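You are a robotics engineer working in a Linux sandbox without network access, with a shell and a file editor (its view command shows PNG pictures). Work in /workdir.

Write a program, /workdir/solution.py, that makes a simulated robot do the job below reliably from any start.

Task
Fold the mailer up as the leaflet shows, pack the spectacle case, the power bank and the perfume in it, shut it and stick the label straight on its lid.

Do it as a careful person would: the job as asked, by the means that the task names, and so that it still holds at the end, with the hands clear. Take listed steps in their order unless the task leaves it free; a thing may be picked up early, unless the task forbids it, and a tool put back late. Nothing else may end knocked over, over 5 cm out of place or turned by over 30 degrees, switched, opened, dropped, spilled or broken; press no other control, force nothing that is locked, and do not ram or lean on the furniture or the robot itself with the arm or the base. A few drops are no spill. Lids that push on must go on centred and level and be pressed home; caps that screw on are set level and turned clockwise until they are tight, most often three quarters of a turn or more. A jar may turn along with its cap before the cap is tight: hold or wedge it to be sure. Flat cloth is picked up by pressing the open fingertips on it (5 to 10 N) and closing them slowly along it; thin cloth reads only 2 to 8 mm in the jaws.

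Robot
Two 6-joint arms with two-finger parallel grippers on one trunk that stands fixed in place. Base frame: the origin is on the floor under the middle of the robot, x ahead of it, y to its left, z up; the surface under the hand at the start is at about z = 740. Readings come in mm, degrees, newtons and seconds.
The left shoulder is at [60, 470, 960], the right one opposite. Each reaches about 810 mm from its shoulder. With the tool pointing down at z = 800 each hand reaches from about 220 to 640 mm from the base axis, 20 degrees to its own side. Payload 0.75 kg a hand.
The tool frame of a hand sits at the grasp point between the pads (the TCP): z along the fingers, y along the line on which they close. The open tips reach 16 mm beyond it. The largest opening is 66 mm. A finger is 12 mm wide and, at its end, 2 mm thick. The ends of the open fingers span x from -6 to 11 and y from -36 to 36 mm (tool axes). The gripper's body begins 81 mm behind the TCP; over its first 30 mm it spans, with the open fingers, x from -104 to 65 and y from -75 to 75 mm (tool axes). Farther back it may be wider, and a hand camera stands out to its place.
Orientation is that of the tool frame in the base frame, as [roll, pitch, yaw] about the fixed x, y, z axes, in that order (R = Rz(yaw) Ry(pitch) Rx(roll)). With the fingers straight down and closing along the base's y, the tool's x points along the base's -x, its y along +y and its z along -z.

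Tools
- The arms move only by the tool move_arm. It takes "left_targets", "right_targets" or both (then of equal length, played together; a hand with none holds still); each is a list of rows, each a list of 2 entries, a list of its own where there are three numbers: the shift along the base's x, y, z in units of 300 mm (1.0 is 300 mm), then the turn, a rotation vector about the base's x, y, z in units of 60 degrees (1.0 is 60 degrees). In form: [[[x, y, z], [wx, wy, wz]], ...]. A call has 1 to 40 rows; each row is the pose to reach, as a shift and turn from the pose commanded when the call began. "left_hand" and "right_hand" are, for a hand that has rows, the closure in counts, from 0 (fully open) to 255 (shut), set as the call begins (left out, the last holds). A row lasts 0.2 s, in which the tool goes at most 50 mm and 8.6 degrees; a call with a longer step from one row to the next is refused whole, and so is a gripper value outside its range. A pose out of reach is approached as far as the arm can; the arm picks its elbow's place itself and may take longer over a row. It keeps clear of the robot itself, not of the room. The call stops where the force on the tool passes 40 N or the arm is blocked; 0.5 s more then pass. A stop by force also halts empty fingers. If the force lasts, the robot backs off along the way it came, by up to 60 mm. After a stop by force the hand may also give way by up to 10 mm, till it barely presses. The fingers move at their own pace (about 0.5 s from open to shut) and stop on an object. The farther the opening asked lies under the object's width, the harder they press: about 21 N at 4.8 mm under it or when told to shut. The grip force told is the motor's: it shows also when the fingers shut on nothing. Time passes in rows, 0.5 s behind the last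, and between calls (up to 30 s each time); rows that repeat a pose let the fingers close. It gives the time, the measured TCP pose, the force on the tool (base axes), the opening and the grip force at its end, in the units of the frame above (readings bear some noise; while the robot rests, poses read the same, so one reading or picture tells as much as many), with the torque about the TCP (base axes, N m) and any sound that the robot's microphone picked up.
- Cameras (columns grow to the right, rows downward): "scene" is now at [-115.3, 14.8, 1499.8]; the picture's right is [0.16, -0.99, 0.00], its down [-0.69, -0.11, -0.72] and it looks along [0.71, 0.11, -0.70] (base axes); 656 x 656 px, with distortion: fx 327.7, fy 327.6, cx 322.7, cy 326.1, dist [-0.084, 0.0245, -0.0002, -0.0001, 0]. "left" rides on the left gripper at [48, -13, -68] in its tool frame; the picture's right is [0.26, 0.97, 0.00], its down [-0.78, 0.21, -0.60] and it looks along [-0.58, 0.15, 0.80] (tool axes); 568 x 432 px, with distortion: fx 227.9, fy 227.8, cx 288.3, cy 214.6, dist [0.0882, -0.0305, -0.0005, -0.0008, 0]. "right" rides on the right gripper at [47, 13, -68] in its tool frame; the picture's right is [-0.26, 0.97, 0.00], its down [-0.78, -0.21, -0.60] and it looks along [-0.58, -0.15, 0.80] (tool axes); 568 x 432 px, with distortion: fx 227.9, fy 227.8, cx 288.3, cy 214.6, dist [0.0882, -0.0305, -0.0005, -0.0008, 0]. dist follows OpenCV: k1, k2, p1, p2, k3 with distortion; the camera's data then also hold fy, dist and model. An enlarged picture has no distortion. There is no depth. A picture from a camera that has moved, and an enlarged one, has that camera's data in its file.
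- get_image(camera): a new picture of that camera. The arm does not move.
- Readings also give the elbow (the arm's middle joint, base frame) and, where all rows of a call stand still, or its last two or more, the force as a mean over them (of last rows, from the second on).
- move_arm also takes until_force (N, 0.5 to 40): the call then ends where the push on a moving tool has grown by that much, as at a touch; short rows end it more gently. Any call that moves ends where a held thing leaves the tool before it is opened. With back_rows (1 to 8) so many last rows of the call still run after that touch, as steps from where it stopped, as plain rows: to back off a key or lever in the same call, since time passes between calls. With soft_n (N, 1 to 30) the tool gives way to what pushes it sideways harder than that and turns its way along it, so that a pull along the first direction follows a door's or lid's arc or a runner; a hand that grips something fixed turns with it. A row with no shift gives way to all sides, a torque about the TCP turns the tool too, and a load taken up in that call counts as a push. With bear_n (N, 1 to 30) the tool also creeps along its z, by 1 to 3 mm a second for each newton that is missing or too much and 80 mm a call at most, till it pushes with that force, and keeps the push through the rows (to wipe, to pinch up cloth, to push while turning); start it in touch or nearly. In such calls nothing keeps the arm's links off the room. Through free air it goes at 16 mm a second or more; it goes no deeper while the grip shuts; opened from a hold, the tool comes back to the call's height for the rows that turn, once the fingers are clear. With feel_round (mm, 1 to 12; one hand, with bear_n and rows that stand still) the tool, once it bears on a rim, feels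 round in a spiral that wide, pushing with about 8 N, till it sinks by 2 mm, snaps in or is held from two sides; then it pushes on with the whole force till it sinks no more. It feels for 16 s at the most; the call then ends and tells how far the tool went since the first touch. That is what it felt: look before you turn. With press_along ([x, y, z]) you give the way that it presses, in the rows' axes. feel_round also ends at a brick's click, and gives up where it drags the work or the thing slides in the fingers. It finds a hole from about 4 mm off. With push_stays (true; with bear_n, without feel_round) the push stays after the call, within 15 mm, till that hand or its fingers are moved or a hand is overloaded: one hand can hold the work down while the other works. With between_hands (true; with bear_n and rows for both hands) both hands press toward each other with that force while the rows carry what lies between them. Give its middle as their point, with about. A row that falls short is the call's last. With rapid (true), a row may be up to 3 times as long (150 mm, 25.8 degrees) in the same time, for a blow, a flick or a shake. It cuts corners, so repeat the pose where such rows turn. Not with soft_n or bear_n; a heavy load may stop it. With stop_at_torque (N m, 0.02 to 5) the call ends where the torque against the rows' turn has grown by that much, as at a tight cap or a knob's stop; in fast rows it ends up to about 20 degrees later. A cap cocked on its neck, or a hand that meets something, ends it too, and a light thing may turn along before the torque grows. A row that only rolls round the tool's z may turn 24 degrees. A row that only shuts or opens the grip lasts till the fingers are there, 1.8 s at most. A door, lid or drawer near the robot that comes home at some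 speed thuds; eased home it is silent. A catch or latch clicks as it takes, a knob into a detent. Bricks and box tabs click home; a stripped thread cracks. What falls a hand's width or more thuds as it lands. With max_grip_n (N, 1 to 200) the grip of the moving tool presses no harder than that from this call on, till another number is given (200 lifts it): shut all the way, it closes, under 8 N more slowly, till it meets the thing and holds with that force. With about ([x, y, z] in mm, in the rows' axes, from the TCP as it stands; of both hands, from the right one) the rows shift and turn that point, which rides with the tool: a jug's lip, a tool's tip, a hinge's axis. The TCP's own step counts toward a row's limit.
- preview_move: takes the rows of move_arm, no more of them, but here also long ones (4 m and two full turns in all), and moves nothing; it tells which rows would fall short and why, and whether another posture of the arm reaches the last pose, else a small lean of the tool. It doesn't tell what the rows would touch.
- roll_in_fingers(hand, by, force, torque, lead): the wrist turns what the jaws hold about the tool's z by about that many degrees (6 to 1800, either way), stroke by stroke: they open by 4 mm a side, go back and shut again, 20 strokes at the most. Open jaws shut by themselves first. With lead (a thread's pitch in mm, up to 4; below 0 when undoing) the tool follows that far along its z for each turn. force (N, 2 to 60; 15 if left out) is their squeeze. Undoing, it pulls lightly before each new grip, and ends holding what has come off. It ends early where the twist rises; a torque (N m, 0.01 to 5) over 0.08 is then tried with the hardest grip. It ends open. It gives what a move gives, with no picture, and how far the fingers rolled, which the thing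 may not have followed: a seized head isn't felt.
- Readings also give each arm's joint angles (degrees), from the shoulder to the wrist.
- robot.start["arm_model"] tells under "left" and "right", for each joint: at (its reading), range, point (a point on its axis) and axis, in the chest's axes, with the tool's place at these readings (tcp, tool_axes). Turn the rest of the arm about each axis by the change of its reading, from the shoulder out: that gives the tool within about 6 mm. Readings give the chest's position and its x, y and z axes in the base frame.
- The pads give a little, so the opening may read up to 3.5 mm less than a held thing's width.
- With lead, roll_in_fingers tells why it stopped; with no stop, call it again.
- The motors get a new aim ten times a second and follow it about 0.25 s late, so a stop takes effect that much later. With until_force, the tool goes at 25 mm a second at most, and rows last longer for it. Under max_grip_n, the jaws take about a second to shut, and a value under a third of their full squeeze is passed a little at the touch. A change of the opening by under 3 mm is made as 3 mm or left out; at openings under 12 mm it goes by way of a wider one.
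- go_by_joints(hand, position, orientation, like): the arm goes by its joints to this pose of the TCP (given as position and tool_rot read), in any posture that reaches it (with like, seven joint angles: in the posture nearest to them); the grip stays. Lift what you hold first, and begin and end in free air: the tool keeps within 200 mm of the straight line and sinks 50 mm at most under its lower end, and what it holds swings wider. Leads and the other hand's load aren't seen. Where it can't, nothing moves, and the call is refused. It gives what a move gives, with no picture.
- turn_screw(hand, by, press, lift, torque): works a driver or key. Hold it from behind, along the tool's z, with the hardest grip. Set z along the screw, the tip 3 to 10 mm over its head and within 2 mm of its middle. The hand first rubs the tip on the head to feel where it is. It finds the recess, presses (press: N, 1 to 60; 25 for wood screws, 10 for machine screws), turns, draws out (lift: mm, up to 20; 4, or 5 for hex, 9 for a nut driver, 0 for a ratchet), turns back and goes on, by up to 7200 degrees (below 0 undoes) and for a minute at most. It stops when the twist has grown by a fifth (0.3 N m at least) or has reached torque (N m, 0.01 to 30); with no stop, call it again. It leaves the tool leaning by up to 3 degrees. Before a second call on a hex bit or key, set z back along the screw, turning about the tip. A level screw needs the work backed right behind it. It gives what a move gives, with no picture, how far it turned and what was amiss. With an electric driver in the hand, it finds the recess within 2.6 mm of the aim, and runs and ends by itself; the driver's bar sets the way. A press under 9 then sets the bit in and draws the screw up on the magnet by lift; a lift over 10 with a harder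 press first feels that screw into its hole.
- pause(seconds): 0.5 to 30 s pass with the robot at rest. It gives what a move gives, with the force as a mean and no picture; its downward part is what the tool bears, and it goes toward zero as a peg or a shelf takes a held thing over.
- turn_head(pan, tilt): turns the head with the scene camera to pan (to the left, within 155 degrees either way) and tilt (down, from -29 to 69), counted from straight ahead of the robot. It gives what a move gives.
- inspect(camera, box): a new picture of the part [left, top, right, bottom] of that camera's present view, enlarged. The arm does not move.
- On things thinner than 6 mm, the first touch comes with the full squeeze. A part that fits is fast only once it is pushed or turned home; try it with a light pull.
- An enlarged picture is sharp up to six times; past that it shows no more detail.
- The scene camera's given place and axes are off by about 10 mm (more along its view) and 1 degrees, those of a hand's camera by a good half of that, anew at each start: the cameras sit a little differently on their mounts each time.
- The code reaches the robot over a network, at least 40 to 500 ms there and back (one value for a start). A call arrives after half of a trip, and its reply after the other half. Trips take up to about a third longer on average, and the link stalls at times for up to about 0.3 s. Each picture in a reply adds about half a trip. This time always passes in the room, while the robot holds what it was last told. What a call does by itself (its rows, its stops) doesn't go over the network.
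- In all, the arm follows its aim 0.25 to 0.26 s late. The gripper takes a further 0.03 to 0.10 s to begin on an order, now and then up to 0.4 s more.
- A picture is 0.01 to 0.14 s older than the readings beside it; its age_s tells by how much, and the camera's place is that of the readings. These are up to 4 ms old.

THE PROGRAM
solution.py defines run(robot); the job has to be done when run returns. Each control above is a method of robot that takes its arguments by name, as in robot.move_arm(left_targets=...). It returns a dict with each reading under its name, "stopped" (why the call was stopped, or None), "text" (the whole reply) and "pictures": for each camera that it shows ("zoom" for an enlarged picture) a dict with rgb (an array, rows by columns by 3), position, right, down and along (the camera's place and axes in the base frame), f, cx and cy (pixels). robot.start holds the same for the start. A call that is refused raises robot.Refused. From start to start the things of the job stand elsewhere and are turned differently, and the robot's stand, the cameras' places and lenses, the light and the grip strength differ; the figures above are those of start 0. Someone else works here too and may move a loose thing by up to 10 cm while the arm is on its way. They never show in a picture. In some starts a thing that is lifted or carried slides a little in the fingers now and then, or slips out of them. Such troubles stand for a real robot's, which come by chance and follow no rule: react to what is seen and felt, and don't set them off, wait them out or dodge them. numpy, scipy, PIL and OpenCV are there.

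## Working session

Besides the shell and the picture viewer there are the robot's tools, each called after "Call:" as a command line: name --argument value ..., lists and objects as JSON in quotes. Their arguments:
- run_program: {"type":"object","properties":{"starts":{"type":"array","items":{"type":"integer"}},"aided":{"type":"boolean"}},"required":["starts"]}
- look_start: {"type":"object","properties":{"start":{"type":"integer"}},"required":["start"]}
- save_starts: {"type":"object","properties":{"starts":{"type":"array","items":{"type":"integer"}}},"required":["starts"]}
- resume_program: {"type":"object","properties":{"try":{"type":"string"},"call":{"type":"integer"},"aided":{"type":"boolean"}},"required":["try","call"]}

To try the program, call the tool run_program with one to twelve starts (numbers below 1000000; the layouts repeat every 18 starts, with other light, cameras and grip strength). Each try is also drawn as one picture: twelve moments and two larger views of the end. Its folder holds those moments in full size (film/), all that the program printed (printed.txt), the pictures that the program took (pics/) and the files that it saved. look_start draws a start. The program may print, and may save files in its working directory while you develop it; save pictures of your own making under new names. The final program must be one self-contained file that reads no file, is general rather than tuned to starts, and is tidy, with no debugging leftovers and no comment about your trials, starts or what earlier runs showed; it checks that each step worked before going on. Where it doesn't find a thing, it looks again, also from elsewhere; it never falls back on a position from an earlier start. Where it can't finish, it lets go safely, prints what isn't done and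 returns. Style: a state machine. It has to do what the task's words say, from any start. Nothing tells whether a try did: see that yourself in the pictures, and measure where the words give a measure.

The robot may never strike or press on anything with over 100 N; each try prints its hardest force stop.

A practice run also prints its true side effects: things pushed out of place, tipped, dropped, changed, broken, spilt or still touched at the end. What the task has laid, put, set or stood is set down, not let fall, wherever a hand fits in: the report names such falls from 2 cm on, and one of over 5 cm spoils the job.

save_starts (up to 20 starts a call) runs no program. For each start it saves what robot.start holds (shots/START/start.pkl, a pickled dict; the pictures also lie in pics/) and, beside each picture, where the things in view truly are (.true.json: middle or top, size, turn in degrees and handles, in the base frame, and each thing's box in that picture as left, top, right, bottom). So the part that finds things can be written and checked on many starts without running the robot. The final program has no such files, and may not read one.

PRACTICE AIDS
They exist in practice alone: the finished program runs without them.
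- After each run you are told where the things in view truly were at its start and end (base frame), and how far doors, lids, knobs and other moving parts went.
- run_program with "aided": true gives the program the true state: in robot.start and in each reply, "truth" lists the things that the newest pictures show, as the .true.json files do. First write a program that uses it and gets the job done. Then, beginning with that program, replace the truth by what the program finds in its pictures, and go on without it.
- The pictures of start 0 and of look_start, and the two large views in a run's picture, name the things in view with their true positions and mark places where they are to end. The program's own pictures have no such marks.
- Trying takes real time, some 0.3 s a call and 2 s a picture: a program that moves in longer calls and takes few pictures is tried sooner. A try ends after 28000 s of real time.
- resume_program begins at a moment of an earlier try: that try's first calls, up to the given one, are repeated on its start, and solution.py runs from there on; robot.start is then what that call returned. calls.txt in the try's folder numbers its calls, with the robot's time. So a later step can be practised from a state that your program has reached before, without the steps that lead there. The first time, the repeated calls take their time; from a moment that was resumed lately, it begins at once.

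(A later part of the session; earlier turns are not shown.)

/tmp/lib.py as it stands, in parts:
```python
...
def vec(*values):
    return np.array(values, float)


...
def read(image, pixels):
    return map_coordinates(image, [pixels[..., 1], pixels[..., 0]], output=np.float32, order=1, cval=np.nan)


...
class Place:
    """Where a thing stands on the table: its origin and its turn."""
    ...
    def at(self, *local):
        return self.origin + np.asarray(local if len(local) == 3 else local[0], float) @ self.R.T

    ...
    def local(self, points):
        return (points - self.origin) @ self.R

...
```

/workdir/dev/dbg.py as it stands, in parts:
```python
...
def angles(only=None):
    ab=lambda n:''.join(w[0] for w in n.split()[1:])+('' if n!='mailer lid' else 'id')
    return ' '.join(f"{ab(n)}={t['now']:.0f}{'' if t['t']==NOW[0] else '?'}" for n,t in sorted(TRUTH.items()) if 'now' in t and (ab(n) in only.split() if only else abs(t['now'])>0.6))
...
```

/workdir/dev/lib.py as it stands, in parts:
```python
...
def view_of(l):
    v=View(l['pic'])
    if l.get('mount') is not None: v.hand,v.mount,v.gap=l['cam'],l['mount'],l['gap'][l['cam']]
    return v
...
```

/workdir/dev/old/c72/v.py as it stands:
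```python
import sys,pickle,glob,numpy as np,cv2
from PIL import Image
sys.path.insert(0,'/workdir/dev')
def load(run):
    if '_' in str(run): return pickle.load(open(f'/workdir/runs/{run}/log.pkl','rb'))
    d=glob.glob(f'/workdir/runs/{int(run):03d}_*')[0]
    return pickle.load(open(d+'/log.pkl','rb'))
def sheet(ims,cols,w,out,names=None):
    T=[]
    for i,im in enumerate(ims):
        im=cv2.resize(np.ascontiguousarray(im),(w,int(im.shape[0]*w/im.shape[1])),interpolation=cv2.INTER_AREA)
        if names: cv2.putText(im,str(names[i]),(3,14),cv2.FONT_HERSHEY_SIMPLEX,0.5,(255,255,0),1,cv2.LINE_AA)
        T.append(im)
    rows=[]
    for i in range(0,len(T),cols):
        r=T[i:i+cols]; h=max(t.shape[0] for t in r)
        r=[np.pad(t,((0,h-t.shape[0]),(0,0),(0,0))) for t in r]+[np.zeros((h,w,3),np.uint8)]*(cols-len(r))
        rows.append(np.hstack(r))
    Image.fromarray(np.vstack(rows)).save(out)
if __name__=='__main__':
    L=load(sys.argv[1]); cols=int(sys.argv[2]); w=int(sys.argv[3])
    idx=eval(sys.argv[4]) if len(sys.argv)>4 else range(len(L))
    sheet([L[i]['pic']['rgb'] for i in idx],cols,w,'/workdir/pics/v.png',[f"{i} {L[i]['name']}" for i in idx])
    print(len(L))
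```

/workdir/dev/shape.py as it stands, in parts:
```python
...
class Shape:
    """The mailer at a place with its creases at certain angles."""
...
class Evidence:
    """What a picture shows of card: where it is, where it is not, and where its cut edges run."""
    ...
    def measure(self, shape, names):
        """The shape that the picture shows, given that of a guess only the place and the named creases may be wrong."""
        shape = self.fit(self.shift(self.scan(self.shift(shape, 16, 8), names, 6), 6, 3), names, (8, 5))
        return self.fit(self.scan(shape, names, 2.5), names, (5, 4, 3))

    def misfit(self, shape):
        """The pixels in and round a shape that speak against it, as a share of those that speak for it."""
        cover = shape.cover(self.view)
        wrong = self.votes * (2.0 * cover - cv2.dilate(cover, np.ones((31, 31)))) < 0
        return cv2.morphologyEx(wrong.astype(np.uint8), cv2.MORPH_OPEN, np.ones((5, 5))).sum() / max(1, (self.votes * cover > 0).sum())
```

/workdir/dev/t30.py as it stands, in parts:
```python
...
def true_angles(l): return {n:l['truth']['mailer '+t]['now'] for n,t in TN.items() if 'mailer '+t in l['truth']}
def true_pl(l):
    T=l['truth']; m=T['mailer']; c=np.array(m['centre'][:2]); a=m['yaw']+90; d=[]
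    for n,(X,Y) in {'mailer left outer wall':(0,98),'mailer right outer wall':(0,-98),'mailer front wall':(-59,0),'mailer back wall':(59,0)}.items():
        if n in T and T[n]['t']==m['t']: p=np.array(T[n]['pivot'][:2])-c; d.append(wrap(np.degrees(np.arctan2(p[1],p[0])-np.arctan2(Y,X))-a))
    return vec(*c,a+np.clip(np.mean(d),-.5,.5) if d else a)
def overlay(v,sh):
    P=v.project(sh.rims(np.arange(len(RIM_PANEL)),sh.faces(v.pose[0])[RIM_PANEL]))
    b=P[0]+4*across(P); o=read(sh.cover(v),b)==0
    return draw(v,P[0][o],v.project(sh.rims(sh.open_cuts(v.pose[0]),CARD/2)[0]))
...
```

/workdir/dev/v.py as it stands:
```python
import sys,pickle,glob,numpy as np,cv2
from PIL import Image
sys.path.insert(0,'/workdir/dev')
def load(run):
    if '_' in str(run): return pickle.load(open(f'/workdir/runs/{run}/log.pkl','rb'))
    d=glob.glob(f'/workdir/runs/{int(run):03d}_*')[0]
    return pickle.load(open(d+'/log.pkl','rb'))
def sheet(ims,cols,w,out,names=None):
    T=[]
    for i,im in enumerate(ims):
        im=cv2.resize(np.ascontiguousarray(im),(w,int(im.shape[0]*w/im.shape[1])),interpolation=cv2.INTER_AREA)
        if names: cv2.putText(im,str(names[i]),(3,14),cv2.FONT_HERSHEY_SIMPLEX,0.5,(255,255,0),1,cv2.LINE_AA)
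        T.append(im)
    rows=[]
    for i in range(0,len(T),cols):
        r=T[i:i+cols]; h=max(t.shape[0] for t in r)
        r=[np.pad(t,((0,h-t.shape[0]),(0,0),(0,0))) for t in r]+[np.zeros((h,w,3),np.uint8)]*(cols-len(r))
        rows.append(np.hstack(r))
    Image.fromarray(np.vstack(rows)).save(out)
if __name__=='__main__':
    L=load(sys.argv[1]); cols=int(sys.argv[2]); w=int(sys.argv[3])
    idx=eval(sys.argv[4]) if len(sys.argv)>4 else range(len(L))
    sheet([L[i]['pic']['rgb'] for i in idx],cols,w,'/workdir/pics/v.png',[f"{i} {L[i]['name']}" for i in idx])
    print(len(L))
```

```bash
cd /workdir/dev; for r in 093_start43 094_start53; do echo "#### $r"; sed 's/[a-z]*=[-0-9]*? //g' ../runs/$r/out.txt | sed 's/ r[a-z]*=[-0-9]*//g' | cut -c1-200; done; grep "round\|bent\|pinched\|peeled\|hang\|label at" ../runs/095_start49/out.txt
```

```text
#### 093_start43
## 12 roll the left wall 596.9 bw=34 liw=28 lwt=35 lid=7
   drawn r [23.4 99.4 17. ] F [ 1.9 -2.9 17.1] g 1.8
   lid back 0 l [110.3  -4.2 210.2] F [-7.1  4.9  0.5] g 0.0 bw=91 fw=90 llw=5 lid=-18 tf=-2 [399. -17. -23.] t 0
   lid free 1 l [  8.6  -2.5 205.2] F [ 3.7 -4.  -1.1] g 0.0 bw=91 fw=90 lid=-4 tf=-2 [399. -17. -23.] t 0
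   drawn r [ 28.1 100.9  27.6] F [0.  2.1 1. ] g 2.0
   r112 l [ -8.2 108.5  99.5] F [-3.6  1.8  2.3] g 65.8
   drawn r [ 28.6 101.9  23.6] F [ 2.2  6.1 27.4] g 2.1
   drawn r [ 36.7 101.9  33.4] F [-0.5  2.7  7.9] g 2.1
   drawn r [ 26.4 102.7  23.7] F [-0.4  1.5 35.3] g 2.0
   drawn r [36.9 98.2 34.9] F [-1.8  6.4 10.2] g 2.0
   drawn r [25.9 97.2 23.9] F [ 0.3  2.8 28.2] g 2.0
   drawn r [ 33.7 104.6  33.2] F [-1.1  3.1  7. ] g 2.0
   drawn r [ 24.  105.8  23.5] F [-1.3  3.6 32.2] g 2.0
TROUBLE roll the left wall: the back wall does not come up
   trouble 2 l [  0.9 132.9  79.5] F [-1.   1.7  1.7] g 65.8 bw=70 lbe=91 liw=29 llw=5 low=54 lwt=36 [360. -26.  -7.] t 0
   see 3 [358.5 -24.4  -7. ] [-1.5  0.6 -0.4] 0.003 back=72/70 left outer=52/54? left top=51/35? left inner=12/28? tilt 0
## checkpoint 13 329 657.8
## 13 roll the left wall 657.8 bw=70 fw=92 lbe=91 lfe=88 lid=-3 tf=-2?
   drawn r [28.5 96.2 23.3] F [ 8.1 -5.2 25.9] g 2.0
   drawn r [36.8 95.6 33.6] F [ 3.2 -4.9  0.5] g 2.0
   drawn r [25.  97.  22.6] F [ 5.3 -3.7 23.5] g 2.0
   lid back 4 l [111.    1.7 207.6] F [-3.1  4.6 -0.1] g 0.0 bw=71 fw=92 llw=5 lid=-3 tf=-1 [346. -21.  -4.] t 0
   lid free 5 l [  7.6  -0.2 204.5] F [ 1.9 -4.3 -0.1] g 0.0 bw=71 fw=92 lid=-3 tf=-1 [346. -21.  -4.] t 0
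   drawn r [33.4 95.1 30.9] F [ 3.2 -3.3  1.3] g 2.0
   r112 l [-11.9 110.1  99.3] F [-1.8  1.9  2. ] g 66.0
   drawn r [26.4 95.4 23.2] F [ 4.9 -2.3 26.1] g 2.0
   drawn r [37.3 96.8 33.2] F [ 3.1 -4.5  2.8] g 2.1
   drawn r [25.8 97.9 22.8] F [ 5.  -4.6 27.4] g 2.0
   drawn r [37.6 93.  33.6] F [1.2 0.2 5.6] g 2.0
   drawn r [26.7 92.7 23.9] F [ 5.3 -5.  23.6] g 2.0
   drawn r [37.4 98.4 33.5] F [ 4.5 -4.7  1.6] g 2.6
   drawn r [ 22.1 100.1  17.4] F [ 5.3 -6.4 14.8] g 2.0
   eased 6 r [ 22.8 100.4  19.6] F [ 2.6 -1.9  0.5] g 1.8 lbe=91 lfe=88 liw=30 llw=5 low=60 lwt=38 [347. -21.  -5.] t 0
   r97 l [-11.2  78.2  95.1] F [-1.8  3.3  2.3] g 66.0
   r84 l [-11.  61.  82.] F [-1.6  1.6  2.7] g 66.0
   r72 7 l [-14.4  76.3  74.4] F [ 1.4 -4.   5. ] g 66.0 lbe=85 lfe=89 liw=48 llw=5 low=75 lwt=57 [345. -21.  -5.] t 0
   r80 l [-13.3  60.4  77.8] F [-1.   2.   1.6] g 66.0
   roll 8 l [-6.4 78.2 51.4] F [-2.4  2.7  3.2] g 50.2 lbe=96 lfe=90 liw=53 llw=5 low=90 lwt=58 [346. -21.  -5.] t 0
   roll 9 l [-3.7 79.6 41. ] F [-1.3  2.5  6. ] g 41.9 lbe=93 lfe=90 liw=85 low=90 lwt=49 [347. -22.  -5.] t 0
   STOP 360 stopped in row 2 (left hand): the held thing left the tool; the commanded pose is now the measured one
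   TEXT 360 stopped in row 2 (left hand): the held thing left the tool; the commanded pose is now the measured one
   roll 10 l [-0.6 83.8 35.2] F [-0.7  2.8  5.7] g 32.1 lbe=89 lfe=90 liw=107 low=89 lwt=41 [348. -22.  -6.] t 0
   roll 11 l [ 1.3 88.3 33.6] F [-3.7  7.2 10. ] g 21.7 lbe=90 lfe=90 liw=115 low=90 lwt=46 [349. -22.  -6.] t 0
   squeezed 12 l [ 2.  93.8 34.4] F [ 1.4 -1.6 -0.3] g 9.4 lbe=90 lfe=90 liw=124 low=90 lwt=54 [349. -22.  -6.] t 1
   lean9 13 l [ 2.9 94.2 34.4] F [ 4.7 -3.6  0.8] g 10.3 lbe=90 lfe=90 liw=123 low=90 lwt=55 [349. -22.  -6.] t 1
   lean0 14 l [ 3.4 95.4 33.8] F [-1.3  5.   6.7] g 8.1 lbe=90 lfe=90 liw=121 low=90 lwt=59 [350. -22.  -6.] t 2
   lean-9 15 l [ 2.5 94.9 32.1] F [-2.5  6.  15.1] g 9.9 lbe=90 lfe=90 liw=120 low=90 lwt=60 [350. -23.  -5.] t 1
   lean0 16 l [-0.  95.1 31.4] F [ 4.5 -4.8  4.4] g 8.1 lbe=90 lfe=90 liw=120 low=90 lwt=59 [348. -22.  -5.] t 1
   lean12 17 l [ 1.7 96.1 31.3] F [ 5.  -4.2  0.4] g 12.1 lbe=90 lfe=90 liw=122 low=90 lwt=54 [350. -19.  -7.] t 1
   lean0 18 l [ 1.2 95.2 30.2] F [-1.5  2.2  2.8] g 8.1 lbe=90 lfe=90 liw=120 low=90 lwt=59 [351. -22.  -6.] t 1
   lean-9 19 l [-0.2 94.2 29.6] F [-3.4  6.1 12.1] g 10.1 lbe=90 lfe=90 liw=120 low=90 lwt=60 [350. -24.  -5.] t 1
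   lean0 20 l [-2.  94.8 29.1] F [ 3.8 -3.6  2.5] g 8.1 lbe=90 lfe=90 liw=120 low=90 lwt=59 [348. -23.  -5.] t 1
   lean12 21 l [ 1.6 97.7 30.3] F [ 2.3 -1.2  0.3] g 11.8 lbe=90 lfe=90 liw=122 low=90 lwt=55 [350. -18.  -7.] t 1
   lean0 22 l [-0.6 95.4 29.6] F [-1.8  3.4  2.2] g 8.1 lbe=90 lfe=90 liw=120 low=90 lwt=60 [350. -22.  -5.] t 2
   lean-9 23 l [-0.9 93.9 28.9] F [-2.1  4.9 10.1] g 10.3 lbe=90 lfe=90 liw=119 low=90 lwt=60 [351. -25.  -5.] t 1
   lean0 24 l [-2.5 95.1 28.4] F [ 2.3 -2.9  3.9] g 8.1 lbe=90 lfe=90 liw=120 low=90 lwt=59 [349. -22.  -5.] t 1
TROUBLE roll the left wall: the left wall's tabs do not click
   trouble 25 l [-2.5 95.1 28.4] F [ 2.3 -2.9  3.9] g 8.1 lbe=90 lfe=90 liw=120 low=90 lwt=59 [349. -22.  -5.] t 1
END roll the left wall lfe=88 liw=70 low=47 lwt=33 tf=-1?
real 391 robot 804.2 calls 408
#### 094_start53
## 12 roll the left wall 460.5 bw=46 liw=2 lwt=40 lid=6
   drawn r [22.7 96.7 20.4] F [ 0.3 -1.  19.5] g 2.0
   lid back 0 l [107.8  -2.4 213. ] F [-7.7  4.3 -0.4] g 0.0 bw=92 fw=90 lid=-18 tf=-3 [405. -41. -26.] t 0
   lid free 1 l [  7.7  -0.6 206.2] F [ 4.3 -3.3 -0.7] g 0.0 bw=92 fw=90 lid=-3 tf=-2 [405. -41. -26.] t 0
   drawn r [30.  98.2 30.4] F [-0.1  1.9  1.2] g 2.0
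   r112 l [-10.1 109.1 101.4] F [-3.3  1.7  1.4] g 65.9
   drawn r [ 26.8 100.2  23.5] F [-0.3  5.8 28.3] g 2.0
   drawn r [ 38.4 101.9  34.7] F [-1.7  4.4 11.1] g 2.3
   drawn r [ 25.4 102.5  22.3] F [ 2.4  2.7 26.8] g 2.0
   eased 2 r [ 26.9 102.4  24.8] F [ 0.8 -0.6  4.3] g 2.0 lbe=88 lfe=89 liw=2 low=68 lwt=45 [399. -43. -23.] t 0
   r97 l [-11.8  76.3  96.8] F [-3.   1.8  2.7] g 65.9
   r84 l [-11.6  60.   83.7] F [-5.7  2.   3. ] g 65.9
   r72 3 l [-13.8  72.3  74.8] F [ 1.9 -2.7  6.8] g 65.9 lbe=87 lfe=89 liw=16 low=81 lwt=80 [397. -41. -23.] t 0
   r80 l [-12.5  60.2  77.6] F [-0.5  1.1 -1.2] g 65.9
   roll 4 l [-1.1 79.6 61.4] F [-3.5  4.4  7.9] g 49.9 fw=92 lbe=96 lfe=90 liw=18 low=89 lwt=76 [400. -46. -23.] t 0
   roll 5 l [-5.1 76.9 40. ] F [-3.2  1.1  2.8] g 43.3 fw=91 lbe=93 lfe=90 liw=64 low=90 lwt=68 [400. -46. -23.] t 0
   roll 6 l [-4.9 82.1 30.7] F [-2.4  1.2  3.9] g 29.6 fw=91 lbe=90 lfe=90 liw=90 low=89 lwt=64 [400. -47. -23.] t 0
   roll 7 l [-4.2 87.3 27.2] F [-5.6  2.7  9.9] g 18.7 fw=91 lbe=90 lfe=90 liw=107 low=89 lwt=62 [400. -47. -23.] t 0
   squeezed 8 l [-5.6 90.2 26.2] F [ 3.9 -3.  -0.3] g 8.2 fw=91 lbe=90 lfe=90 liw=118 low=90 lwt=62 [399. -47. -22.] t 0
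   lean9 9 l [-6.2 92.3 22.9] F [ 4.2 -5.  -0.6] g 9.8 fw=91 lbe=90 lfe=90 liw=117 low=90 lwt=62 [399. -45. -23.] t 0
   lean0 10 l [-8.7 89.  23.1] F [-5.3  2.1  3.9] g 8.2 fw=91 lbe=90 lfe=90 liw=116 low=90 lwt=63 [398. -48. -21.] t 0
   lean-9 11 l [-8.1 88.  27.7] F [-9.5  9.9 21.7] g 9.4 fw=90 lbe=90 lfe=90 liw=118 low=90 lwt=62 [399. -49. -21.] t 1
   lean0 12 l [-8.7 88.2 23.3] F [ 3.9 -4.4  5.2] g 8.2 fw=89 lbe=90 lfe=90 liw=119 low=90 lwt=60 [398. -49. -21.] t 0
   lean12 13 l [-5.8 92.6 22.8] F [ 4.7 -3.5  0.3] g 12.5 fw=89 lbe=90 lfe=90 liw=112 low=90 lwt=65 [401. -44. -24.] t 0
   lean0 14 l [-8.1 89.7 23.2] F [-5.6  2.4  5.9] g 8.2 fw=88 lbe=90 lfe=90 liw=114 low=90 lwt=66 [400. -49. -22.] t 0
   lean-9 15 l [-9.  85.7 26.7] F [-9.3  7.3 18.3] g 9.4 fw=86 lbe=90 lfe=90 liw=114 low=90 lwt=66 [401. -53. -21.] t 1
   lean0 16 l [-10.5  86.9  23.6] F [ 2.2 -4.1  4.7] g 8.2 fw=86 lbe=90 lfe=90 liw=117 low=90 lwt=62 [399. -51. -21.] t 0
   lean12 17 l [-5.  93.6 23. ] F [ 7.3 -4.2 -1. ] g 12.5 fw=86 lbe=90 lfe=90 liw=110 low=90 lwt=67 [404. -45. -25.] t 0
   lean0 18 l [-7.1 91.1 22.8] F [-5.4  3.5  5.2] g 8.6 fw=84 lbe=90 lfe=90 liw=110 low=90 lwt=70 [403. -49. -23.] t 0
   lean-9 19 l [-9.2 85.  26.7] F [-10.    8.6  19.6] g 9.4 fw=83 lbe=90 lfe=90 liw=110 low=90 lwt=70 [403. -54. -21.] t 1
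   lean0 20 l [-10.9  86.9  23.1] F [ 2.9 -4.2  4.9] g 8.2 fw=83 lbe=90 lfe=90 liw=114 low=90 lwt=66 [401. -52. -22.] t 0
TROUBLE roll the left wall: the left wall's tabs do not click
   trouble 21 l [-10.9  86.9  23.1] F [ 2.9 -4.2  4.9] g 8.2 fw=83 lbe=90 lfe=90 liw=114 low=90 lwt=66 [401. -52. -22.] t 0
   see 22 [395.2 -42.5 -21. ] [0.2 3.5 0.4] 0.000 back=85/83 left outer=53/83? left top=45/43? left inner=67/70? tilt 0
## checkpoint 13 368 543.1
## 13 roll the left wall 543.1 bw=83 fw=83 lid=-2 tf=-2?
   drawn r [25.1 98.5 20.8] F [ 2.   2.2 22.2] g 2.0
   lid back 23 l [109.5  -1.8 213. ] F [-8.1  3.8 -0.2] g 0.0 bw=89 fw=88 lid=-12 tf=-1 [410. -49. -31.] t 0
   lid free 24 l [  7.9  -1.  206.4] F [ 4.1 -4.1 -0.3] g 0.0 bw=89 fw=88 lid=-3 tf=-1 [411. -49. -32.] t 0
   drawn r [31.7 99.5 29.9] F [1.6 1.1 2.7] g 2.0
   r112 l [-11.5 106.9 102.4] F [-2.6  0.3  1. ] g 65.9
   drawn r [22.8 99.8 19. ] F [-0.4  4.1 24.2] g 2.0
   eased 25 r [ 24.3 100.   21.8] F [-0.7 -0.1  3.3] g 2.0 lfe=88 liw=70 low=52 lwt=43 [416. -50. -35.] t 0
   r97 l [ -1.1  91.4 102.2] F [-5.4  7.2  9.1] g 65.9
   r84 l [12.1 94.8 91. ] F [-6.3 14.8 13. ] g 65.9
   r72 26 l [-12.9  81.1  69.7] F [ 1.  -0.3  3. ] g 65.9 lbe=88 lfe=88 liw=70 low=46 lwt=43 [417. -55. -34.] t 0
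   r80 l [-10.8  64.6  75. ] F [-1.1  2.4 -2.2] g 65.9
   roll 27 l [-5.7 82.8 47. ] F [ 1.1  1.6 -2.2] g 50.3 fw=91 lbe=90 lfe=90 liw=72 low=90 lwt=45 [412. -53. -32.] t 0
   roll 28 l [-3.8 84.5 38. ] F [-4.1  3.2  2.5] g 43.7 fw=88 lbe=89 lfe=89 liw=83 low=86 lwt=53 [412. -55. -32.] t 0
   roll 29 l [-3.7 88.4 27.7] F [-4.2  2.9  1.9] g 30.8 fw=83 lbe=89 lfe=89 liw=95 low=88 lwt=60 [411. -55. -31.] t 0
   roll 30 l [-1.4 95.  24.6] F [-4.2  4.2  5.9] g 17.9 fw=82 lbe=90 lfe=90 liw=110 low=90 lwt=64 [411. -55. -31.] t 0
   squeezed 31 l [-2.2 96.5 25. ] F [ 4.4 -2.6 -2. ] g 9.8 fw=82 lbe=90 lfe=90 liw=117 low=90 lwt=62 [410. -54. -30.] t 0
   lean9 32 l [-3.2 95.7 25.2] F [ 5.7 -2.4  1.3] g 10.5 fw=82 lbe=90 lfe=90 liw=120 low=90 lwt=60 [410. -54. -30.] t 0
   lean0 33 l [-4.3 94.4 24.7] F [-5.3  4.   5.9] g 9.0 fw=82 lbe=90 lfe=90 liw=117 low=90 lwt=63 [409. -56. -29.] t 0
   lean-9 34 l [-5.7 90.3 28.7] F [-11.5   9.2  20.4] g 10.9 fw=82 lbe=90 lfe=90 liw=116 low=90 lwt=64 [409. -60. -28.] t 1
   lean0 35 l [-7.4 90.5 24.8] F [ 3.3 -4.3  5.6] g 8.6 fw=82 lbe=90 lfe=90 liw=119 low=90 lwt=61 [408. -59. -27.] t 0
   lean12 36 l [-3.1 97.  24.1] F [ 5.8 -2.6 -0.3] g 13.3 fw=82 lbe=90 lfe=90 liw=114 low=90 lwt=62 [409. -51. -31.] t 0
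   lean0 37 l [-6.4 93.4 24. ] F [-5.8  2.5  5.3] g 8.6 fw=82 lbe=90 lfe=90 liw=116 low=90 lwt=64 [408. -56. -28.] t 0
   lean-9 38 l [-6.8 89.5 27.6] F [-10.2   8.   20.1] g 10.5 fw=82 lbe=90 lfe=90 liw=116 low=90 lwt=64 [408. -60. -27.] t 1
   lean0 39 l [-8.1 89.4 24.2] F [ 2.7 -2.7  6.3] g 8.2 fw=82 lbe=90 lfe=90 liw=119 low=90 lwt=61 [407. -59. -27.] t 0
   lean12 40 l [-2.9 97.1 24.8] F [ 4.8 -2.8 -0.5] g 13.3 fw=82 lbe=90 lfe=90 liw=112 low=90 lwt=64 [409. -52. -31.] t 0
   lean0 41 l [-5.1 93.8 24.4] F [-6.3  3.8  6.1] g 9.0 fw=82 lbe=90 lfe=90 liw=113 low=90 lwt=67 [408. -56. -29.] t 0
   lean-9 42 l [-6.7 89.8 28.6] F [-10.4   8.7  21.3] g 10.5 fw=82 lbe=90 lfe=90 liw=114 low=90 lwt=66 [408. -59. -27.] t 1
   lean0 43 l [-8.3 89.8 24.7] F [ 4.  -2.4  6. ] g 8.6 fw=82 lbe=90 lfe=90 liw=118 low=90 lwt=62 [407. -58. -27.] t 0
TROUBLE roll the left wall: the left wall's tabs do not click
   trouble 44 l [-8.3 89.8 24.7] F [ 4.  -2.4  6. ] g 8.6 fw=82 lbe=90 lfe=90 liw=118 low=90 lwt=62 [407. -58. -27.] t 0
END roll the left wall lwt=40 lid=-1 tf=-1
real 401 robot 628.5 calls 438
   round tip [ 484.2 -411.   817.2] F [ 0.  -0.5  0.3] g 23.2 lab [ 500. -374.  815.] -80.0 0
   bent tip [ 483.4 -410.5  819.7] F [ 3.8 -1.7 -4.3] g 12.2 lab [ 500. -374.  820.] -80.0 0
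   pinched tip [ 483.  -411.2  818.7] F [-11.    0.7  11.4] g 0.0 lab [ 500. -374.  819.] -80.0 0
   peeled tip [ 480.4 -402.2  933.3] F [-0.3 -0.2 -2.7] g 0.0 lab [ 498. -370.  914.] -78.0 27
   hang [-4.  -4.6 -1.8  6.3 -0.3  0.2] 0.8
   hang [-0.3 -0.5  0.   6.1 -0.6  0.5] 0.8
   label at [  1.7 -16.3  65.8] 1.0 1.0
```

```bash
cd /workdir/dev && cat shape.py model.py; cat lib.py; cat t30.py | head -30
```

```text
# ---------------------------------------------------------------- measuring the mailer

Panel = namedtuple("Panel", "parent out distance outline")


def whole_panels():
    """The panels of both halves by name, each after its parent."""
    panels = {}
    for name, (parent, out, distance, outline) in PANELS.items():
        out, outline = vec(*out, 0), np.array([(x, y, 0) for x, y in outline], float)
        if outline[0, 1] == 0:
            panels[name] = Panel(parent, out, distance, np.vstack([outline[1:-1], outline[-2:0:-1] * MIRROR["right"]]))
            continue
        for side, mirror in MIRROR.items():
            panels[f"{side} {name}"] = Panel(parent if parent in panels else f"{side} {parent}", out * mirror, distance,
                                             (outline * mirror)[::SIDE[side]])
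    return panels


def inside(outline, points):
    """Which flat points lie inside a panel's outline."""
    sides, off = np.roll(outline, -1, 0) - outline, points[:, None] - outline
    return (sides[:, 1] * off[..., 0] >= sides[:, 0] * off[..., 1]).all(1)


def panel_rims():
    """Points round all panels as edges, with the number of each one's panel and of the panel beyond (-1 at a cut)."""
    rims = [(a + (b - a) * t, unit(b - a), np.cross(UP, unit(b - a)), number)
            for number, panel in enumerate(WHOLE.values()) for a, b in zip(panel.outline, np.roll(panel.outline, -1, 0))
            for t in np.linspace(0, 1, 2 * int(np.linalg.norm(b - a) / 5) + 3)[1::2]]
    points, along, outward, numbers = map(np.array, zip(*rims))
    beyond = np.array([inside(panel.outline, points + outward) for panel in WHOLE.values()])
    return as_edges(points, along, outward), numbers, np.where(beyond.any(0), beyond.argmax(0), -1)


CREASE_RANGE = {"front": (-3, 104), "back": (-3, 100), "lid": (-14, 94), "tuck": (-3, 100), "ear": (-70, 110),
                "wing": (-3, 110), "outer": (-3, 95), "top": (-3, 100), "inner": (-3, 100)}
WHOLE = whole_panels()
RIMS, RIM_PANEL, RIM_BEYOND = panel_rims()


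class Shape:
    """The mailer at a place with its creases at certain angles."""

    def __init__(self, place, angles):
        self.place, self.angles, frames = place, angles, {}
        for name, panel in WHOLE.items():
            R, t = frames.get(panel.parent, (place.R, place.origin))
            crease = panel.out * panel.distance + UP * CARD / 2
            turn = rot(vec(panel.out[1], -panel.out[0], 0) * angles.get(name, 0.0))
            frames[name] = R @ turn, t + R @ (crease - turn @ crease)
        self.R, self.t = map(np.array, zip(*frames.values()))

    def changed(self, names, by):
        """This shape with its place changed by the first three values and the named creases by the others."""
        return Shape(self.place.changed(by[:3]), {**self.angles, **{n: self.angles.get(n, 0.0) + b for n, b in zip(names, by[3:])}})

    def rims(self, chosen, heights):
        """The chosen edges of the panels, each at its height in the card's thickness."""
        panels = RIM_PANEL[chosen]
        return np.einsum("nij,knj->kni", self.R[panels], RIMS[:, chosen] + np.multiply.outer(heights, UP)) + self.t[panels]

    def points(self):
        return self.rims(RIM_PANEL >= 0, 0.0)[0]

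    def faces(self, eye):
        """For each panel, the height of the face that shows from a point."""
        return CARD * (((eye - self.t) * self.R[:, :, 2]).sum(1) > 0)

    def cover(self, view, scale=1):
        """The mask of the pixels that the mailer covers, in a picture that is smaller by a scale."""
        mask = np.zeros(view.light[::scale, ::scale].shape, np.uint8)
        corners = [(panel.outline + UP * z) @ R.T + t for panel, z, R, t in zip(WHOLE.values(), self.faces(view.pose[0]), self.R, self.t)]
        pixels = np.round(view.project(np.vstack(corners)) * 16 / scale).astype(np.int32)
        for outline in np.split(pixels, np.cumsum([len(points) for points in corners[:-1]])):
            cv2.fillConvexPoly(mask, outline, 1, shift=4)
        return mask

    def open_cuts(self, eye):
        """The numbers of the edge points at which a cut or a sharp fold shows from a point."""
        normals = self.R[:, :, 2]
        chosen = np.flatnonzero((RIM_BEYOND < 0) | ((normals[RIM_PANEL] * normals[RIM_BEYOND]).sum(1) < 0.5))
        points, _, outside = self.rims(chosen, CARD / 2)
        facing = 2 * ((outside - points) * (eye - points)).sum(1) > 0.3 * np.linalg.norm(eye - points, axis=1)
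        chosen, points = chosen[facing], points[facing]
        shown = points[:, 2] > TABLE + CARD
        for panel, R, t in zip(WHOLE.values(), self.R, self.t):
            start, end = (points - t) @ R - UP * CARD / 2, (eye - t) @ R - UP * CARD / 2
            share = start[:, 2] / (start[:, 2] - end[2])
            shown &= ~((share > 0.004) & (share < 1) & inside(panel.outline, start + share[:, None] * (end - start)))
        return chosen[shown]


class Evidence:
    """What a picture shows of card: where it is, where it is not, and where its cut edges run."""

    def __init__(self, view, covers=()):
        share = balanced(view)
        self.view, self.brown = view, np.minimum((share[..., 0] - share[..., 2]) / (share[..., 0] + share[..., 2] + 0.12), 0.2)
        card, light = (self.brown > 0.11) & (share[..., 0] > 0.12), share.mean(-1)
        dark = (~card & (light < 0.42)).astype(np.uint8)
        hidden = cv2.morphologyEx(cv2.morphologyEx(dark, cv2.MORPH_CLOSE, np.ones((7, 7))), cv2.MORPH_OPEN, np.ones((13, 13)))
        hidden = hidden | cv2.dilate(hidden, np.ones((9, 9))) & dark
        self.known = (hidden == 0) & (card | (light > 0.2)) & open_view(view) & ~filled(view, *covers)
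        self.votes = (np.where(card, 1, -2) * self.known).astype(np.float32)
        slope = np.hypot(*np.gradient(np.log(share[..., 0] + 0.1)))
        within = cv2.erode(cv2.morphologyEx(card.astype(np.uint8), cv2.MORPH_CLOSE, np.ones((5, 5))), np.ones((9, 9))) > 0
        within &= ~filled(view, *covers)
        self.rough = np.where(within, np.minimum(cv2.GaussianBlur(slope, (0, 0), 1.6) / 0.09, 1.3) - 0.35, 0).astype(np.float32)

    def area_score(self, shape):
        """How well a shape's silhouette agrees with the picture, in pixels."""
        return 4 * (shape.cover(self.view, 2) * self.votes[::2, ::2]).sum()

    def full_score(self, shape):
        cuts = self.view.project(shape.rims(shape.open_cuts(self.view.pose[0]), CARD / 2)[0])
        return self.area_score(shape) + 30 * np.nansum(read(self.rough, cuts))

    def shift(self, shape, *steps):
        """Moves a shape, in ever smaller steps, to where its silhouette agrees best."""
        for step, way in product(steps, np.diag([1, 1, 0.4])):
            shape = max((shape.changed((), way * step * n) for n in (0, -1, 1, -2, 2, -3, 3)), key=self.area_score)
        return shape

    def scan(self, shape, names, step):
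        """Sets each named crease to the angle that agrees best."""
        for name in names:
            angles = np.arange(*CREASE_RANGE[name.split()[-1]], step)
            shape = max([shape] + [Shape(shape.place, {**shape.angles, name: angle}) for angle in angles], key=self.full_score)
        return shape

    def fit(self, shape, names, reaches):
        """Lays the shape's outline and cut edges on the picture's."""
        view, everything = self.view, np.arange(len(RIM_PANEL))
        faces = shape.faces(view.pose[0])[RIM_PANEL]
        pixels = view.project(shape.rims(everything, faces))
        beyond = pixels[0] + 4 * across(pixels)
        outer = everything[(read(shape.cover(view), beyond) == 0) & (read(self.known, beyond) == 1)]
        cuts = np.setdiff1d(shape.open_cuts(view.pose[0]), outer)
        cuts = cuts[np.nan_to_num(read(self.rough, pixels[0, cuts])) != 0]
        chosen, heights, count = np.r_[outer, cuts], np.r_[faces[outer], np.full(len(cuts), CARD / 2)], len(outer)

        def seek(_, u, n, reach):
            found, height = steps_across(self.brown, u, n, reach, self.known)
            steps = np.arange(-reach, reach + 0.1, 0.5)
            ridge = np.nan_to_num(read(self.rough, u[count:, None] + n[count:, None] * steps[:, None]))
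            found[count:] = u[count:] + n[count:] * steps[np.argmax(ridge - 0.02 * np.abs(steps), 1), None]
            return found, np.r_[height[:count] > 0.05, ridge.max(1) > 0.25]

        by = fit_outline(view, lambda v: view.project(shape.changed(names, v).rims(chosen, heights)),
                         vec(6, 6, 2, *[3] * len(names)), reaches, seek)[0]
        return shape.changed(names, np.clip(by, -8, 8))

    def measure(self, shape, names):
        """The shape that the picture shows, given that of a guess only the place and the named creases may be wrong."""
        shape = self.fit(self.shift(self.scan(self.shift(shape, 16, 8), names, 6), 6, 3), names, (8, 5))
        return self.fit(self.scan(shape, names, 2.5), names, (5, 4, 3))

    def misfit(self, shape):
        """The pixels in and round a shape that speak against it, as a share of those that speak for it."""
        cover = shape.cover(self.view)
        wrong = self.votes * (2.0 * cover - cv2.dilate(cover, np.ones((31, 31)))) < 0
        return cv2.morphologyEx(wrong.astype(np.uint8), cv2.MORPH_OPEN, np.ones((5, 5))).sum() / max(1, (self.votes * cover > 0).sum())


# ---------------------------------------------------------------- the mailer's panels

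# Each panel of the left half: its parent, the flat way from its crease outward, the crease's distance that way, and its
# flat outline. Panels whose outline begins on the middle line span both halves.
PANELS = {
    "base": (None, (0, 0), 0, [(-59, 0), (-59, 98), (59, 98), (59, 0)]),
    "front": ("base", (-1, 0), 59, [(-121.5, 0), (-121.5, 95), (-59, 95), (-59, 0)]),
    "back": ("base", (1, 0), 59, [(59, 0), (59, 95), (122, 95), (122, 0)]),
    "lid": ("back", (1, 0), 122, [(122, 0), (122, 86.5), (238.5, 86.5), (238.5, 0)]),
    "tuck": ("lid", (1, 0), 238.5, [(238.5, 0), (238.5, 82), (274, 82), (288, 76), (295, 61), (295, 0)]),
    "front ear": ("front", (0, 1), 95, [(-119.6, 95), (-118, 124), (-104, 148), (-66.5, 148), (-62.3, 144), (-62.3, 95)]),
    "back ear": ("back", (0, 1), 95, [(62.3, 95), (62.3, 144), (66.5, 148), (104, 148), (118, 124), (119.6, 95)]),
    "outer": ("base", (0, 1), 98, [(-60.3, 98), (-60.3, 161), (60.3, 161), (60.3, 98)]),
    "top": ("outer", (0, 1), 161, [(-56, 161), (-56, 168), (56, 168), (56, 161)]),
    "inner": ("top", (0, 1), 168, [(-56, 168), (-53, 226), (53, 226), (56, 168)]),
    "wing": ("lid", (0, 1), 86.5, [(126, 86.5), (128, 99), (137, 112.7), (161, 132), (174.5, 140), (211.5, 140), (231, 87.5)]),
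}
MIRROR = {"left": vec(1, 1, 1), "right": vec(1, -1, 1)}


def folded(panel, angles, points):
    """Where flat points (x, y, z) of a panel of the left half lie with the creases at these angles."""
    points = np.asarray(points, float)
    while panel != "base":
        parent, (x, y), distance, _ = PANELS[panel]
        crease = vec(x * distance, y * distance, CARD / 2)
        points = crease + (points - crease) @ rot(vec(y, -x, 0) * angles.get(panel, 0.0)).T
        panel = parent
    return points
exec(''.join(open('/workdir/dev/'+f).read() for f in 'core.py see.py model.py goods.py shape.py hand.py job0.py fold.py pack.py shut.py label.py job.py'.split()))
import pickle,glob,sys,time
from v import load,sheet
np.set_printoptions(precision=1,suppress=True,linewidth=200)
def say(*a): print(*a)
def view_of(l):
    v=View(l['pic'])
    if l.get('mount') is not None: v.hand,v.mount,v.gap=l['cam'],l['mount'],l['gap'][l['cam']]
    return v
def draw(v,*sets,im=None):
    im=v.rgb.copy() if im is None else im
    for P,c in zip(sets,((255,0,0),(0,255,0),(0,128,255),(255,255,0))):
        for u in np.asarray(P).reshape(-1,2):
            if np.isfinite(u).all() and np.abs(u).max()<5000: cv2.circle(im,(int(u[0]*16),int(u[1]*16)),12,c,-1,cv2.LINE_AA,4)
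    return im
exec(open('lib.py').read())
TN={'front':'front wall','back':'back wall','lid':'lid','tuck':'tuck flap'}
for s in HANDS: TN.update({f'{s} front ear':f'{s} front ear',f'{s} back ear':f'{s} back ear',f'{s} outer':f'{s} outer wall',f'{s} top':f'{s} wall top',f'{s} inner':f'{s} inner wall',f'{s} wing':f'{s} lid wing'})
def true_angles(l): return {n:l['truth']['mailer '+t]['now'] for n,t in TN.items() if 'mailer '+t in l['truth']}
def true_pl(l):
    T=l['truth']; m=T['mailer']; c=np.array(m['centre'][:2]); a=m['yaw']+90; d=[]
    for n,(X,Y) in {'mailer left outer wall':(0,98),'mailer right outer wall':(0,-98),'mailer front wall':(-59,0),'mailer back wall':(59,0)}.items():
        if n in T and T[n]['t']==m['t']: p=np.array(T[n]['pivot'][:2])-c; d.append(wrap(np.degrees(np.arctan2(p[1],p[0])-np.arctan2(Y,X))-a))
    return vec(*c,a+np.clip(np.mean(d),-.5,.5) if d else a)
def overlay(v,sh):
    P=v.project(sh.rims(np.arange(len(RIM_PANEL)),sh.faces(v.pose[0])[RIM_PANEL]))
    b=P[0]+4*across(P); o=read(sh.cover(v),b)==0
    return draw(v,P[0][o],v.project(sh.rims(sh.open_cuts(v.pose[0]),CARD/2)[0]))
if __name__=='__main__':
    rng=np.random.default_rng(int(sys.argv[1]) if len(sys.argv)>1 else 0)
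    C=[('041_start5',20,[]),('041_start5',22,['back','lid']),('041_start5',26,['back']),('041_start5',27,['back','lid']),('041_start5',28,['front','back']),
       ('047_start5',10,['front','left front ear','right front ear','back']),('047_start5',12,['right front ear','back']),('047_start5',14,['right back ear','back']),('047_start5',16,['left front ear','back']),('047_start5',18,['left back ear','back']),
       ('047_start5',19,['back']),('047_start5',22,['left outer','left top','back']),('051_start5',8,['lid']),('051_start5',13,['lid','right outer','right top']),('051_start5',14,['lid','right outer','right top']),
       ('057_start5',7,['lid','left wing']),('057_start5',16,['lid','left wing','right wing','tuck']),('057_start5',32,['lid','tuck']),('063_start5',17,['lid']),('070_start5',26,['lid']),('041_start7',-1,['back','lid']),('041_start8',-1,['back','lid'])]
    ims=[];cache={}
    for r,i,names in C:
        L=cache.setdefault(r,None) or load(r); cache[r]=L; l=L[i]; v=view_of(l); A=true_angles(l); tp=true_pl(l)
        t=time.time(); start=Shape(Place(*(tp+rng.normal(0,1,3)*[30,30,5])),{n:a+(rng.normal()*(15 if abs(a)>12 else 3) if n in names else 0) for n,a in A.items()})
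        E=Evidence(v); sh=E.measure(start,names); share=E.misfit(sh)*10
        bad=np.abs(vec(*sh.place.origin[:2],sh.place.angle)-tp-[2,7,1]).max()>2.2 and '5'==r[-1] or any(abs(sh.angles[n]-A[n])>7 for n in names if n!='right outer')
        if bad: print(r,i,l['name'],f'{share:.2f}',vec(*sh.place.origin[:2],sh.place.angle)-tp,' '.join(f"{n}={sh.angles[n]:.0f}/{A[n]:.0f}" for n in names),f'{time.time()-t:.1f}s')
        ims.append(overlay(v,sh))
    pickle.dump(ims,open('/tmp/ims.pkl','wb'))
```

```bash
cd /workdir/dev && cat > e40.py <<'E'
exec(open('lib.py').read())
from v import load
def tp(T):
    m=T['mailer']; return vec(m['centre'][0],m['centre'][1],m['yaw']+90)
for d in sorted(glob.glob('../runs/09[234]_start*')):
    r=d.split('/')[-1]; L=load(r); out=[]; first=None
    for i,l in enumerate(L):
        n=l['name']
        if n.startswith('see') and 'left flap' in n: first=i
    for i,l in enumerate(L):
        n=l['name']
        if 'right flap' in n: break
        if i==first or n in('lid back','lid free','eased','squeezed') and (first is None or i>first):
            b=Place(*l['box']); t=tp(l['truth']); T=Place(*t)
            if i==first: b=Place(*l['shape'][0])
            e=T.local(b.at(0,95,0))-(0,95,0)
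            out.append(f"{i} {n[:8]} d{t[2]-b.angle:.0f} roll({e[0]:.0f},{e[1]:.0f})")
    print(r,' | '.join(out))
E
python3 e40.py
```

```text
092_start40 50 see he l d0 roll(2,-5) | 51 lid back d-3 roll(-5,-5) | 52 lid free d-4 roll(-7,-5) | 53 eased d-4 roll(-10,-1) | 55 squeezed d-4 roll(-12,-3)
092_start41 46 see he l d-1 roll(-2,5) | 47 lid back d-2 roll(-4,8) | 48 lid free d-2 roll(-4,8) | 49 eased d-2 roll(-3,12) | 51 squeezed d-3 roll(-8,11)
092_start42 60 see he l d-1 roll(-4,8) | 61 lid back d-1 roll(-4,9) | 62 lid free d-1 roll(-4,9) | 63 eased d-1 roll(-5,10) | 65 squeezed d-1 roll(-7,8)
092_start43 50 see he l d0 roll(-1,-0) | 51 lid back d-3 roll(-7,-1) | 52 lid free d-3 roll(-8,-1) | 53 eased d-4 roll(-10,1) | 55 squeezed d-4 roll(-14,4) | 58 lid back d-1 roll(-4,1) | 59 lid free d-1 roll(-4,1) | 60 eased d-3 roll(-6,3) | 62 squeezed d-3 roll(-10,2)
092_start45 52 see he l d1 roll(4,1) | 53 lid back d-0 roll(1,1) | 54 lid free d-0 roll(1,1) | 55 eased d-0 roll(2,3) | 57 squeezed d-0 roll(-1,6)
092_start46 48 see he l d-0 roll(10,7) | 49 lid back d-1 roll(10,7) | 50 lid free d-1 roll(10,7) | 51 eased d-0 roll(13,11) | 53 squeezed d-0 roll(10,12)
092_start48 53 see he l d-0 roll(1,7) | 54 lid back d-1 roll(-2,7) | 55 lid free d-1 roll(-2,7) | 56 eased d-1 roll(-4,9) | 58 squeezed d-1 roll(-7,9)
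092_start49 53 see he l d-0 roll(-2,1) | 54 lid back d-0 roll(0,6) | 55 lid free d-0 roll(0,6) | 56 eased d1 roll(0,11) | 58 squeezed d-1 roll(-5,8)
092_start52 52 see he l d0 roll(3,3) | 53 lid back d-1 roll(0,5) | 54 lid free d-1 roll(0,5) | 55 eased d-1 roll(-1,8) | 57 squeezed d-2 roll(-5,6)
092_start53 50 see he l d-0 roll(-2,4)
093_start43 0 lid back d-8 roll(-23,-7) | 1 lid free d-8 roll(-23,-7) | 4 lid back d3 roll(18,-3) | 5 lid free d3 roll(18,-3) | 6 eased d2 roll(15,-2) | 12 squeezed d1 roll(11,-1)
094_start53 0 lid back d-8 roll(-27,-2) | 1 lid free d-8 roll(-27,-2) | 2 eased d-5 roll(-17,4) | 8 squeezed d-4 roll(-17,8) | 23 lid back d-10 roll(-33,-3) | 24 lid free d-11 roll(-35,-5) | 25 eased d-14 roll(-44,-9) | 31 squeezed d-9 roll(-33,1)
```

```bash
cd /workdir/dev && cat > e41.py <<'E'
__name__='x'; exec(open('t30.py').read())
ims=[];names=[]
for d in sorted(glob.glob('../runs/09[234]_start*')):
    r=d.split('/')[-1]; L=load(r); bias=None
    if r[:3]!='092': L0=load('092'+r[3:]); L=[l for l in L0 if l['name'].startswith('see') and 'left flap' in l['name']]+L
    for i,l in enumerate(L):
        n=l['name']
        if 'right flap' in n: break
        if n.startswith('see') and 'left flap' in n: bias=l['shape'][0]-true_pl(l); A=dict(l['shape'][1])
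        if n in('eased',):
            v=view_of(l); E=Evidence(v); T=true_angles(l); out=[]
            for nm,extra in (((),{}),(('back','lid'),{}),(('back','lid','left outer'),{'left outer':62.})):
                a={**A,'back':87.,'lid':-4.,**extra}
                t=time.time(); sh=E.measure(Shape(Place(*l['box']),a),nm)
                e=vec(*sh.place.origin[:2],sh.place.angle)-true_pl(l)-bias
                out.append(f"{e} {E.misfit(sh):.3f} "+' '.join(f"{sh.angles[k]:.0f}/{T[k]:.0f}" for k in nm))
            print(r,i,'prior',vec(*l['box'])-true_pl(l)-bias,' | '.join(out),flush=True)
            ims.append(overlay(v,sh)); names.append(r+' '+n)
sheet(ims[:3]+ims[-3:],3,520,'/workdir/pics/v.png',names[:3]+names[-3:])
E
python3 e41.py
```

```text
092_start40 53 prior [-4.   6.   3.9] [-2.1 -3.1  0.6] 0.042  | [-0.3  2.1  0.5] 0.026 90/72 -6/-3 | [-0.   2.7  0.5] 0.007 87/72 -3/-3 62/60
092_start41 49 prior [3.  6.  1.3] [-2.2 -2.1  0.7] 0.031  | [-1.  -3.   0.2] 0.017 89/68 -5/-2 | [-0.6 -1.   0.3] 0.011 90/68 -6/-2 62/58
092_start42 63 prior [0.  2.  0.4] [-0.4 -1.   0.1] 0.039  | [-0.1 -2.2 -0.1] 0.024 89/73 -5/-5 | [-0.3 -1.6 -0. ] 0.001 89/73 -4/-5 63/61
092_start43 53 prior [-2.   2.   3.2] [-1.   0.4 -0.1] 0.021  | [-0.5  0.4 -0.3] 0.021 91/88 -10/-6 | [-0.3  0.4 -0.4] 0.003 92/88 -11/-6 60/61
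092_start43 60 prior [1.5 2.6 2.6] [ 2.3  1.  -0.9] 0.013  | [ 2.3  1.  -0.9] 0.011 95/88 -16/-8 | [ 2.  -0.3 -0.2] 0.010 90/88 -10/-8 47/51
092_start45 55 prior [0.  2.  1.5] [-2.2 -2.2  0.8] 0.045  | [-0.2 -2.1  0.2] 0.028 89/72 -4/-4 | [-0.2 -1.1  0.3] 0.008 88/72 -3/-4 64/61
092_start46 51 prior [ 4.   3.  -0.7] [ 0.2 -0.4 -0.3] 0.045  | [ 0.2 -0.5 -0.3] 0.029 88/70 -2/-3 | [-0.  -1.5 -0.3] 0.004 90/70 -7/-3 60/62
092_start48 56 prior [-3.   3.   1.2] [-1.3 -3.2 -0.1] 0.019  | [ 0.2 -1.   0.3] 0.010 90/88 -8/-8 | [-0.1 -0.3  0.3] 0.004 89/88 -7/-8 59/60
092_start49 56 prior [ 3.  9. -1.] [-1.3 -2.4 -0.1] 0.010  | [-0.9 -2.5 -0.3] 0.010 88/71 -5/-4 | [-0.7 -0.6 -0.2] 0.009 87/71 -3/-4 59/58
092_start52 55 prior [0.  5.  0.6] [-2.5 -1.   0.3] 0.027  | [-0.6 -1.2 -0.3] 0.016 90/72 -6/-5 | [-0.5  0.2 -0.2] 0.007 88/72 -5/-5 61/59
093_start43 9 prior [12.9 -3.7 -1.8] [16.1 -3.8  2. ] 0.098  | [ 0.4 -0.9  0.5] 0.027 79/40 -3/-3 | [-0.2  0.2  0. ] 0.004 77/40 -1/-3 61/60
094_start53 5 prior [-6.   3.   4.8] [ 0.8 -1.8 -0.9] 0.077  | [ 0.9 -1.4 -0.4] 0.040 84/73 -5/-3 | [ 0.8 -1.3 -0.3] 0.000 84/73 -5/-3 70/68
094_start53 28 prior [-20.9   3.7  13. ] [-0.4  0.3  0.2] 0.043  | [ 0.5 -0.6 -0.2] 0.039 89/70 -5/-3 | [ 0.5 -0.7 -0.3] 0.015 90/70 -6/-3 69/52
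```

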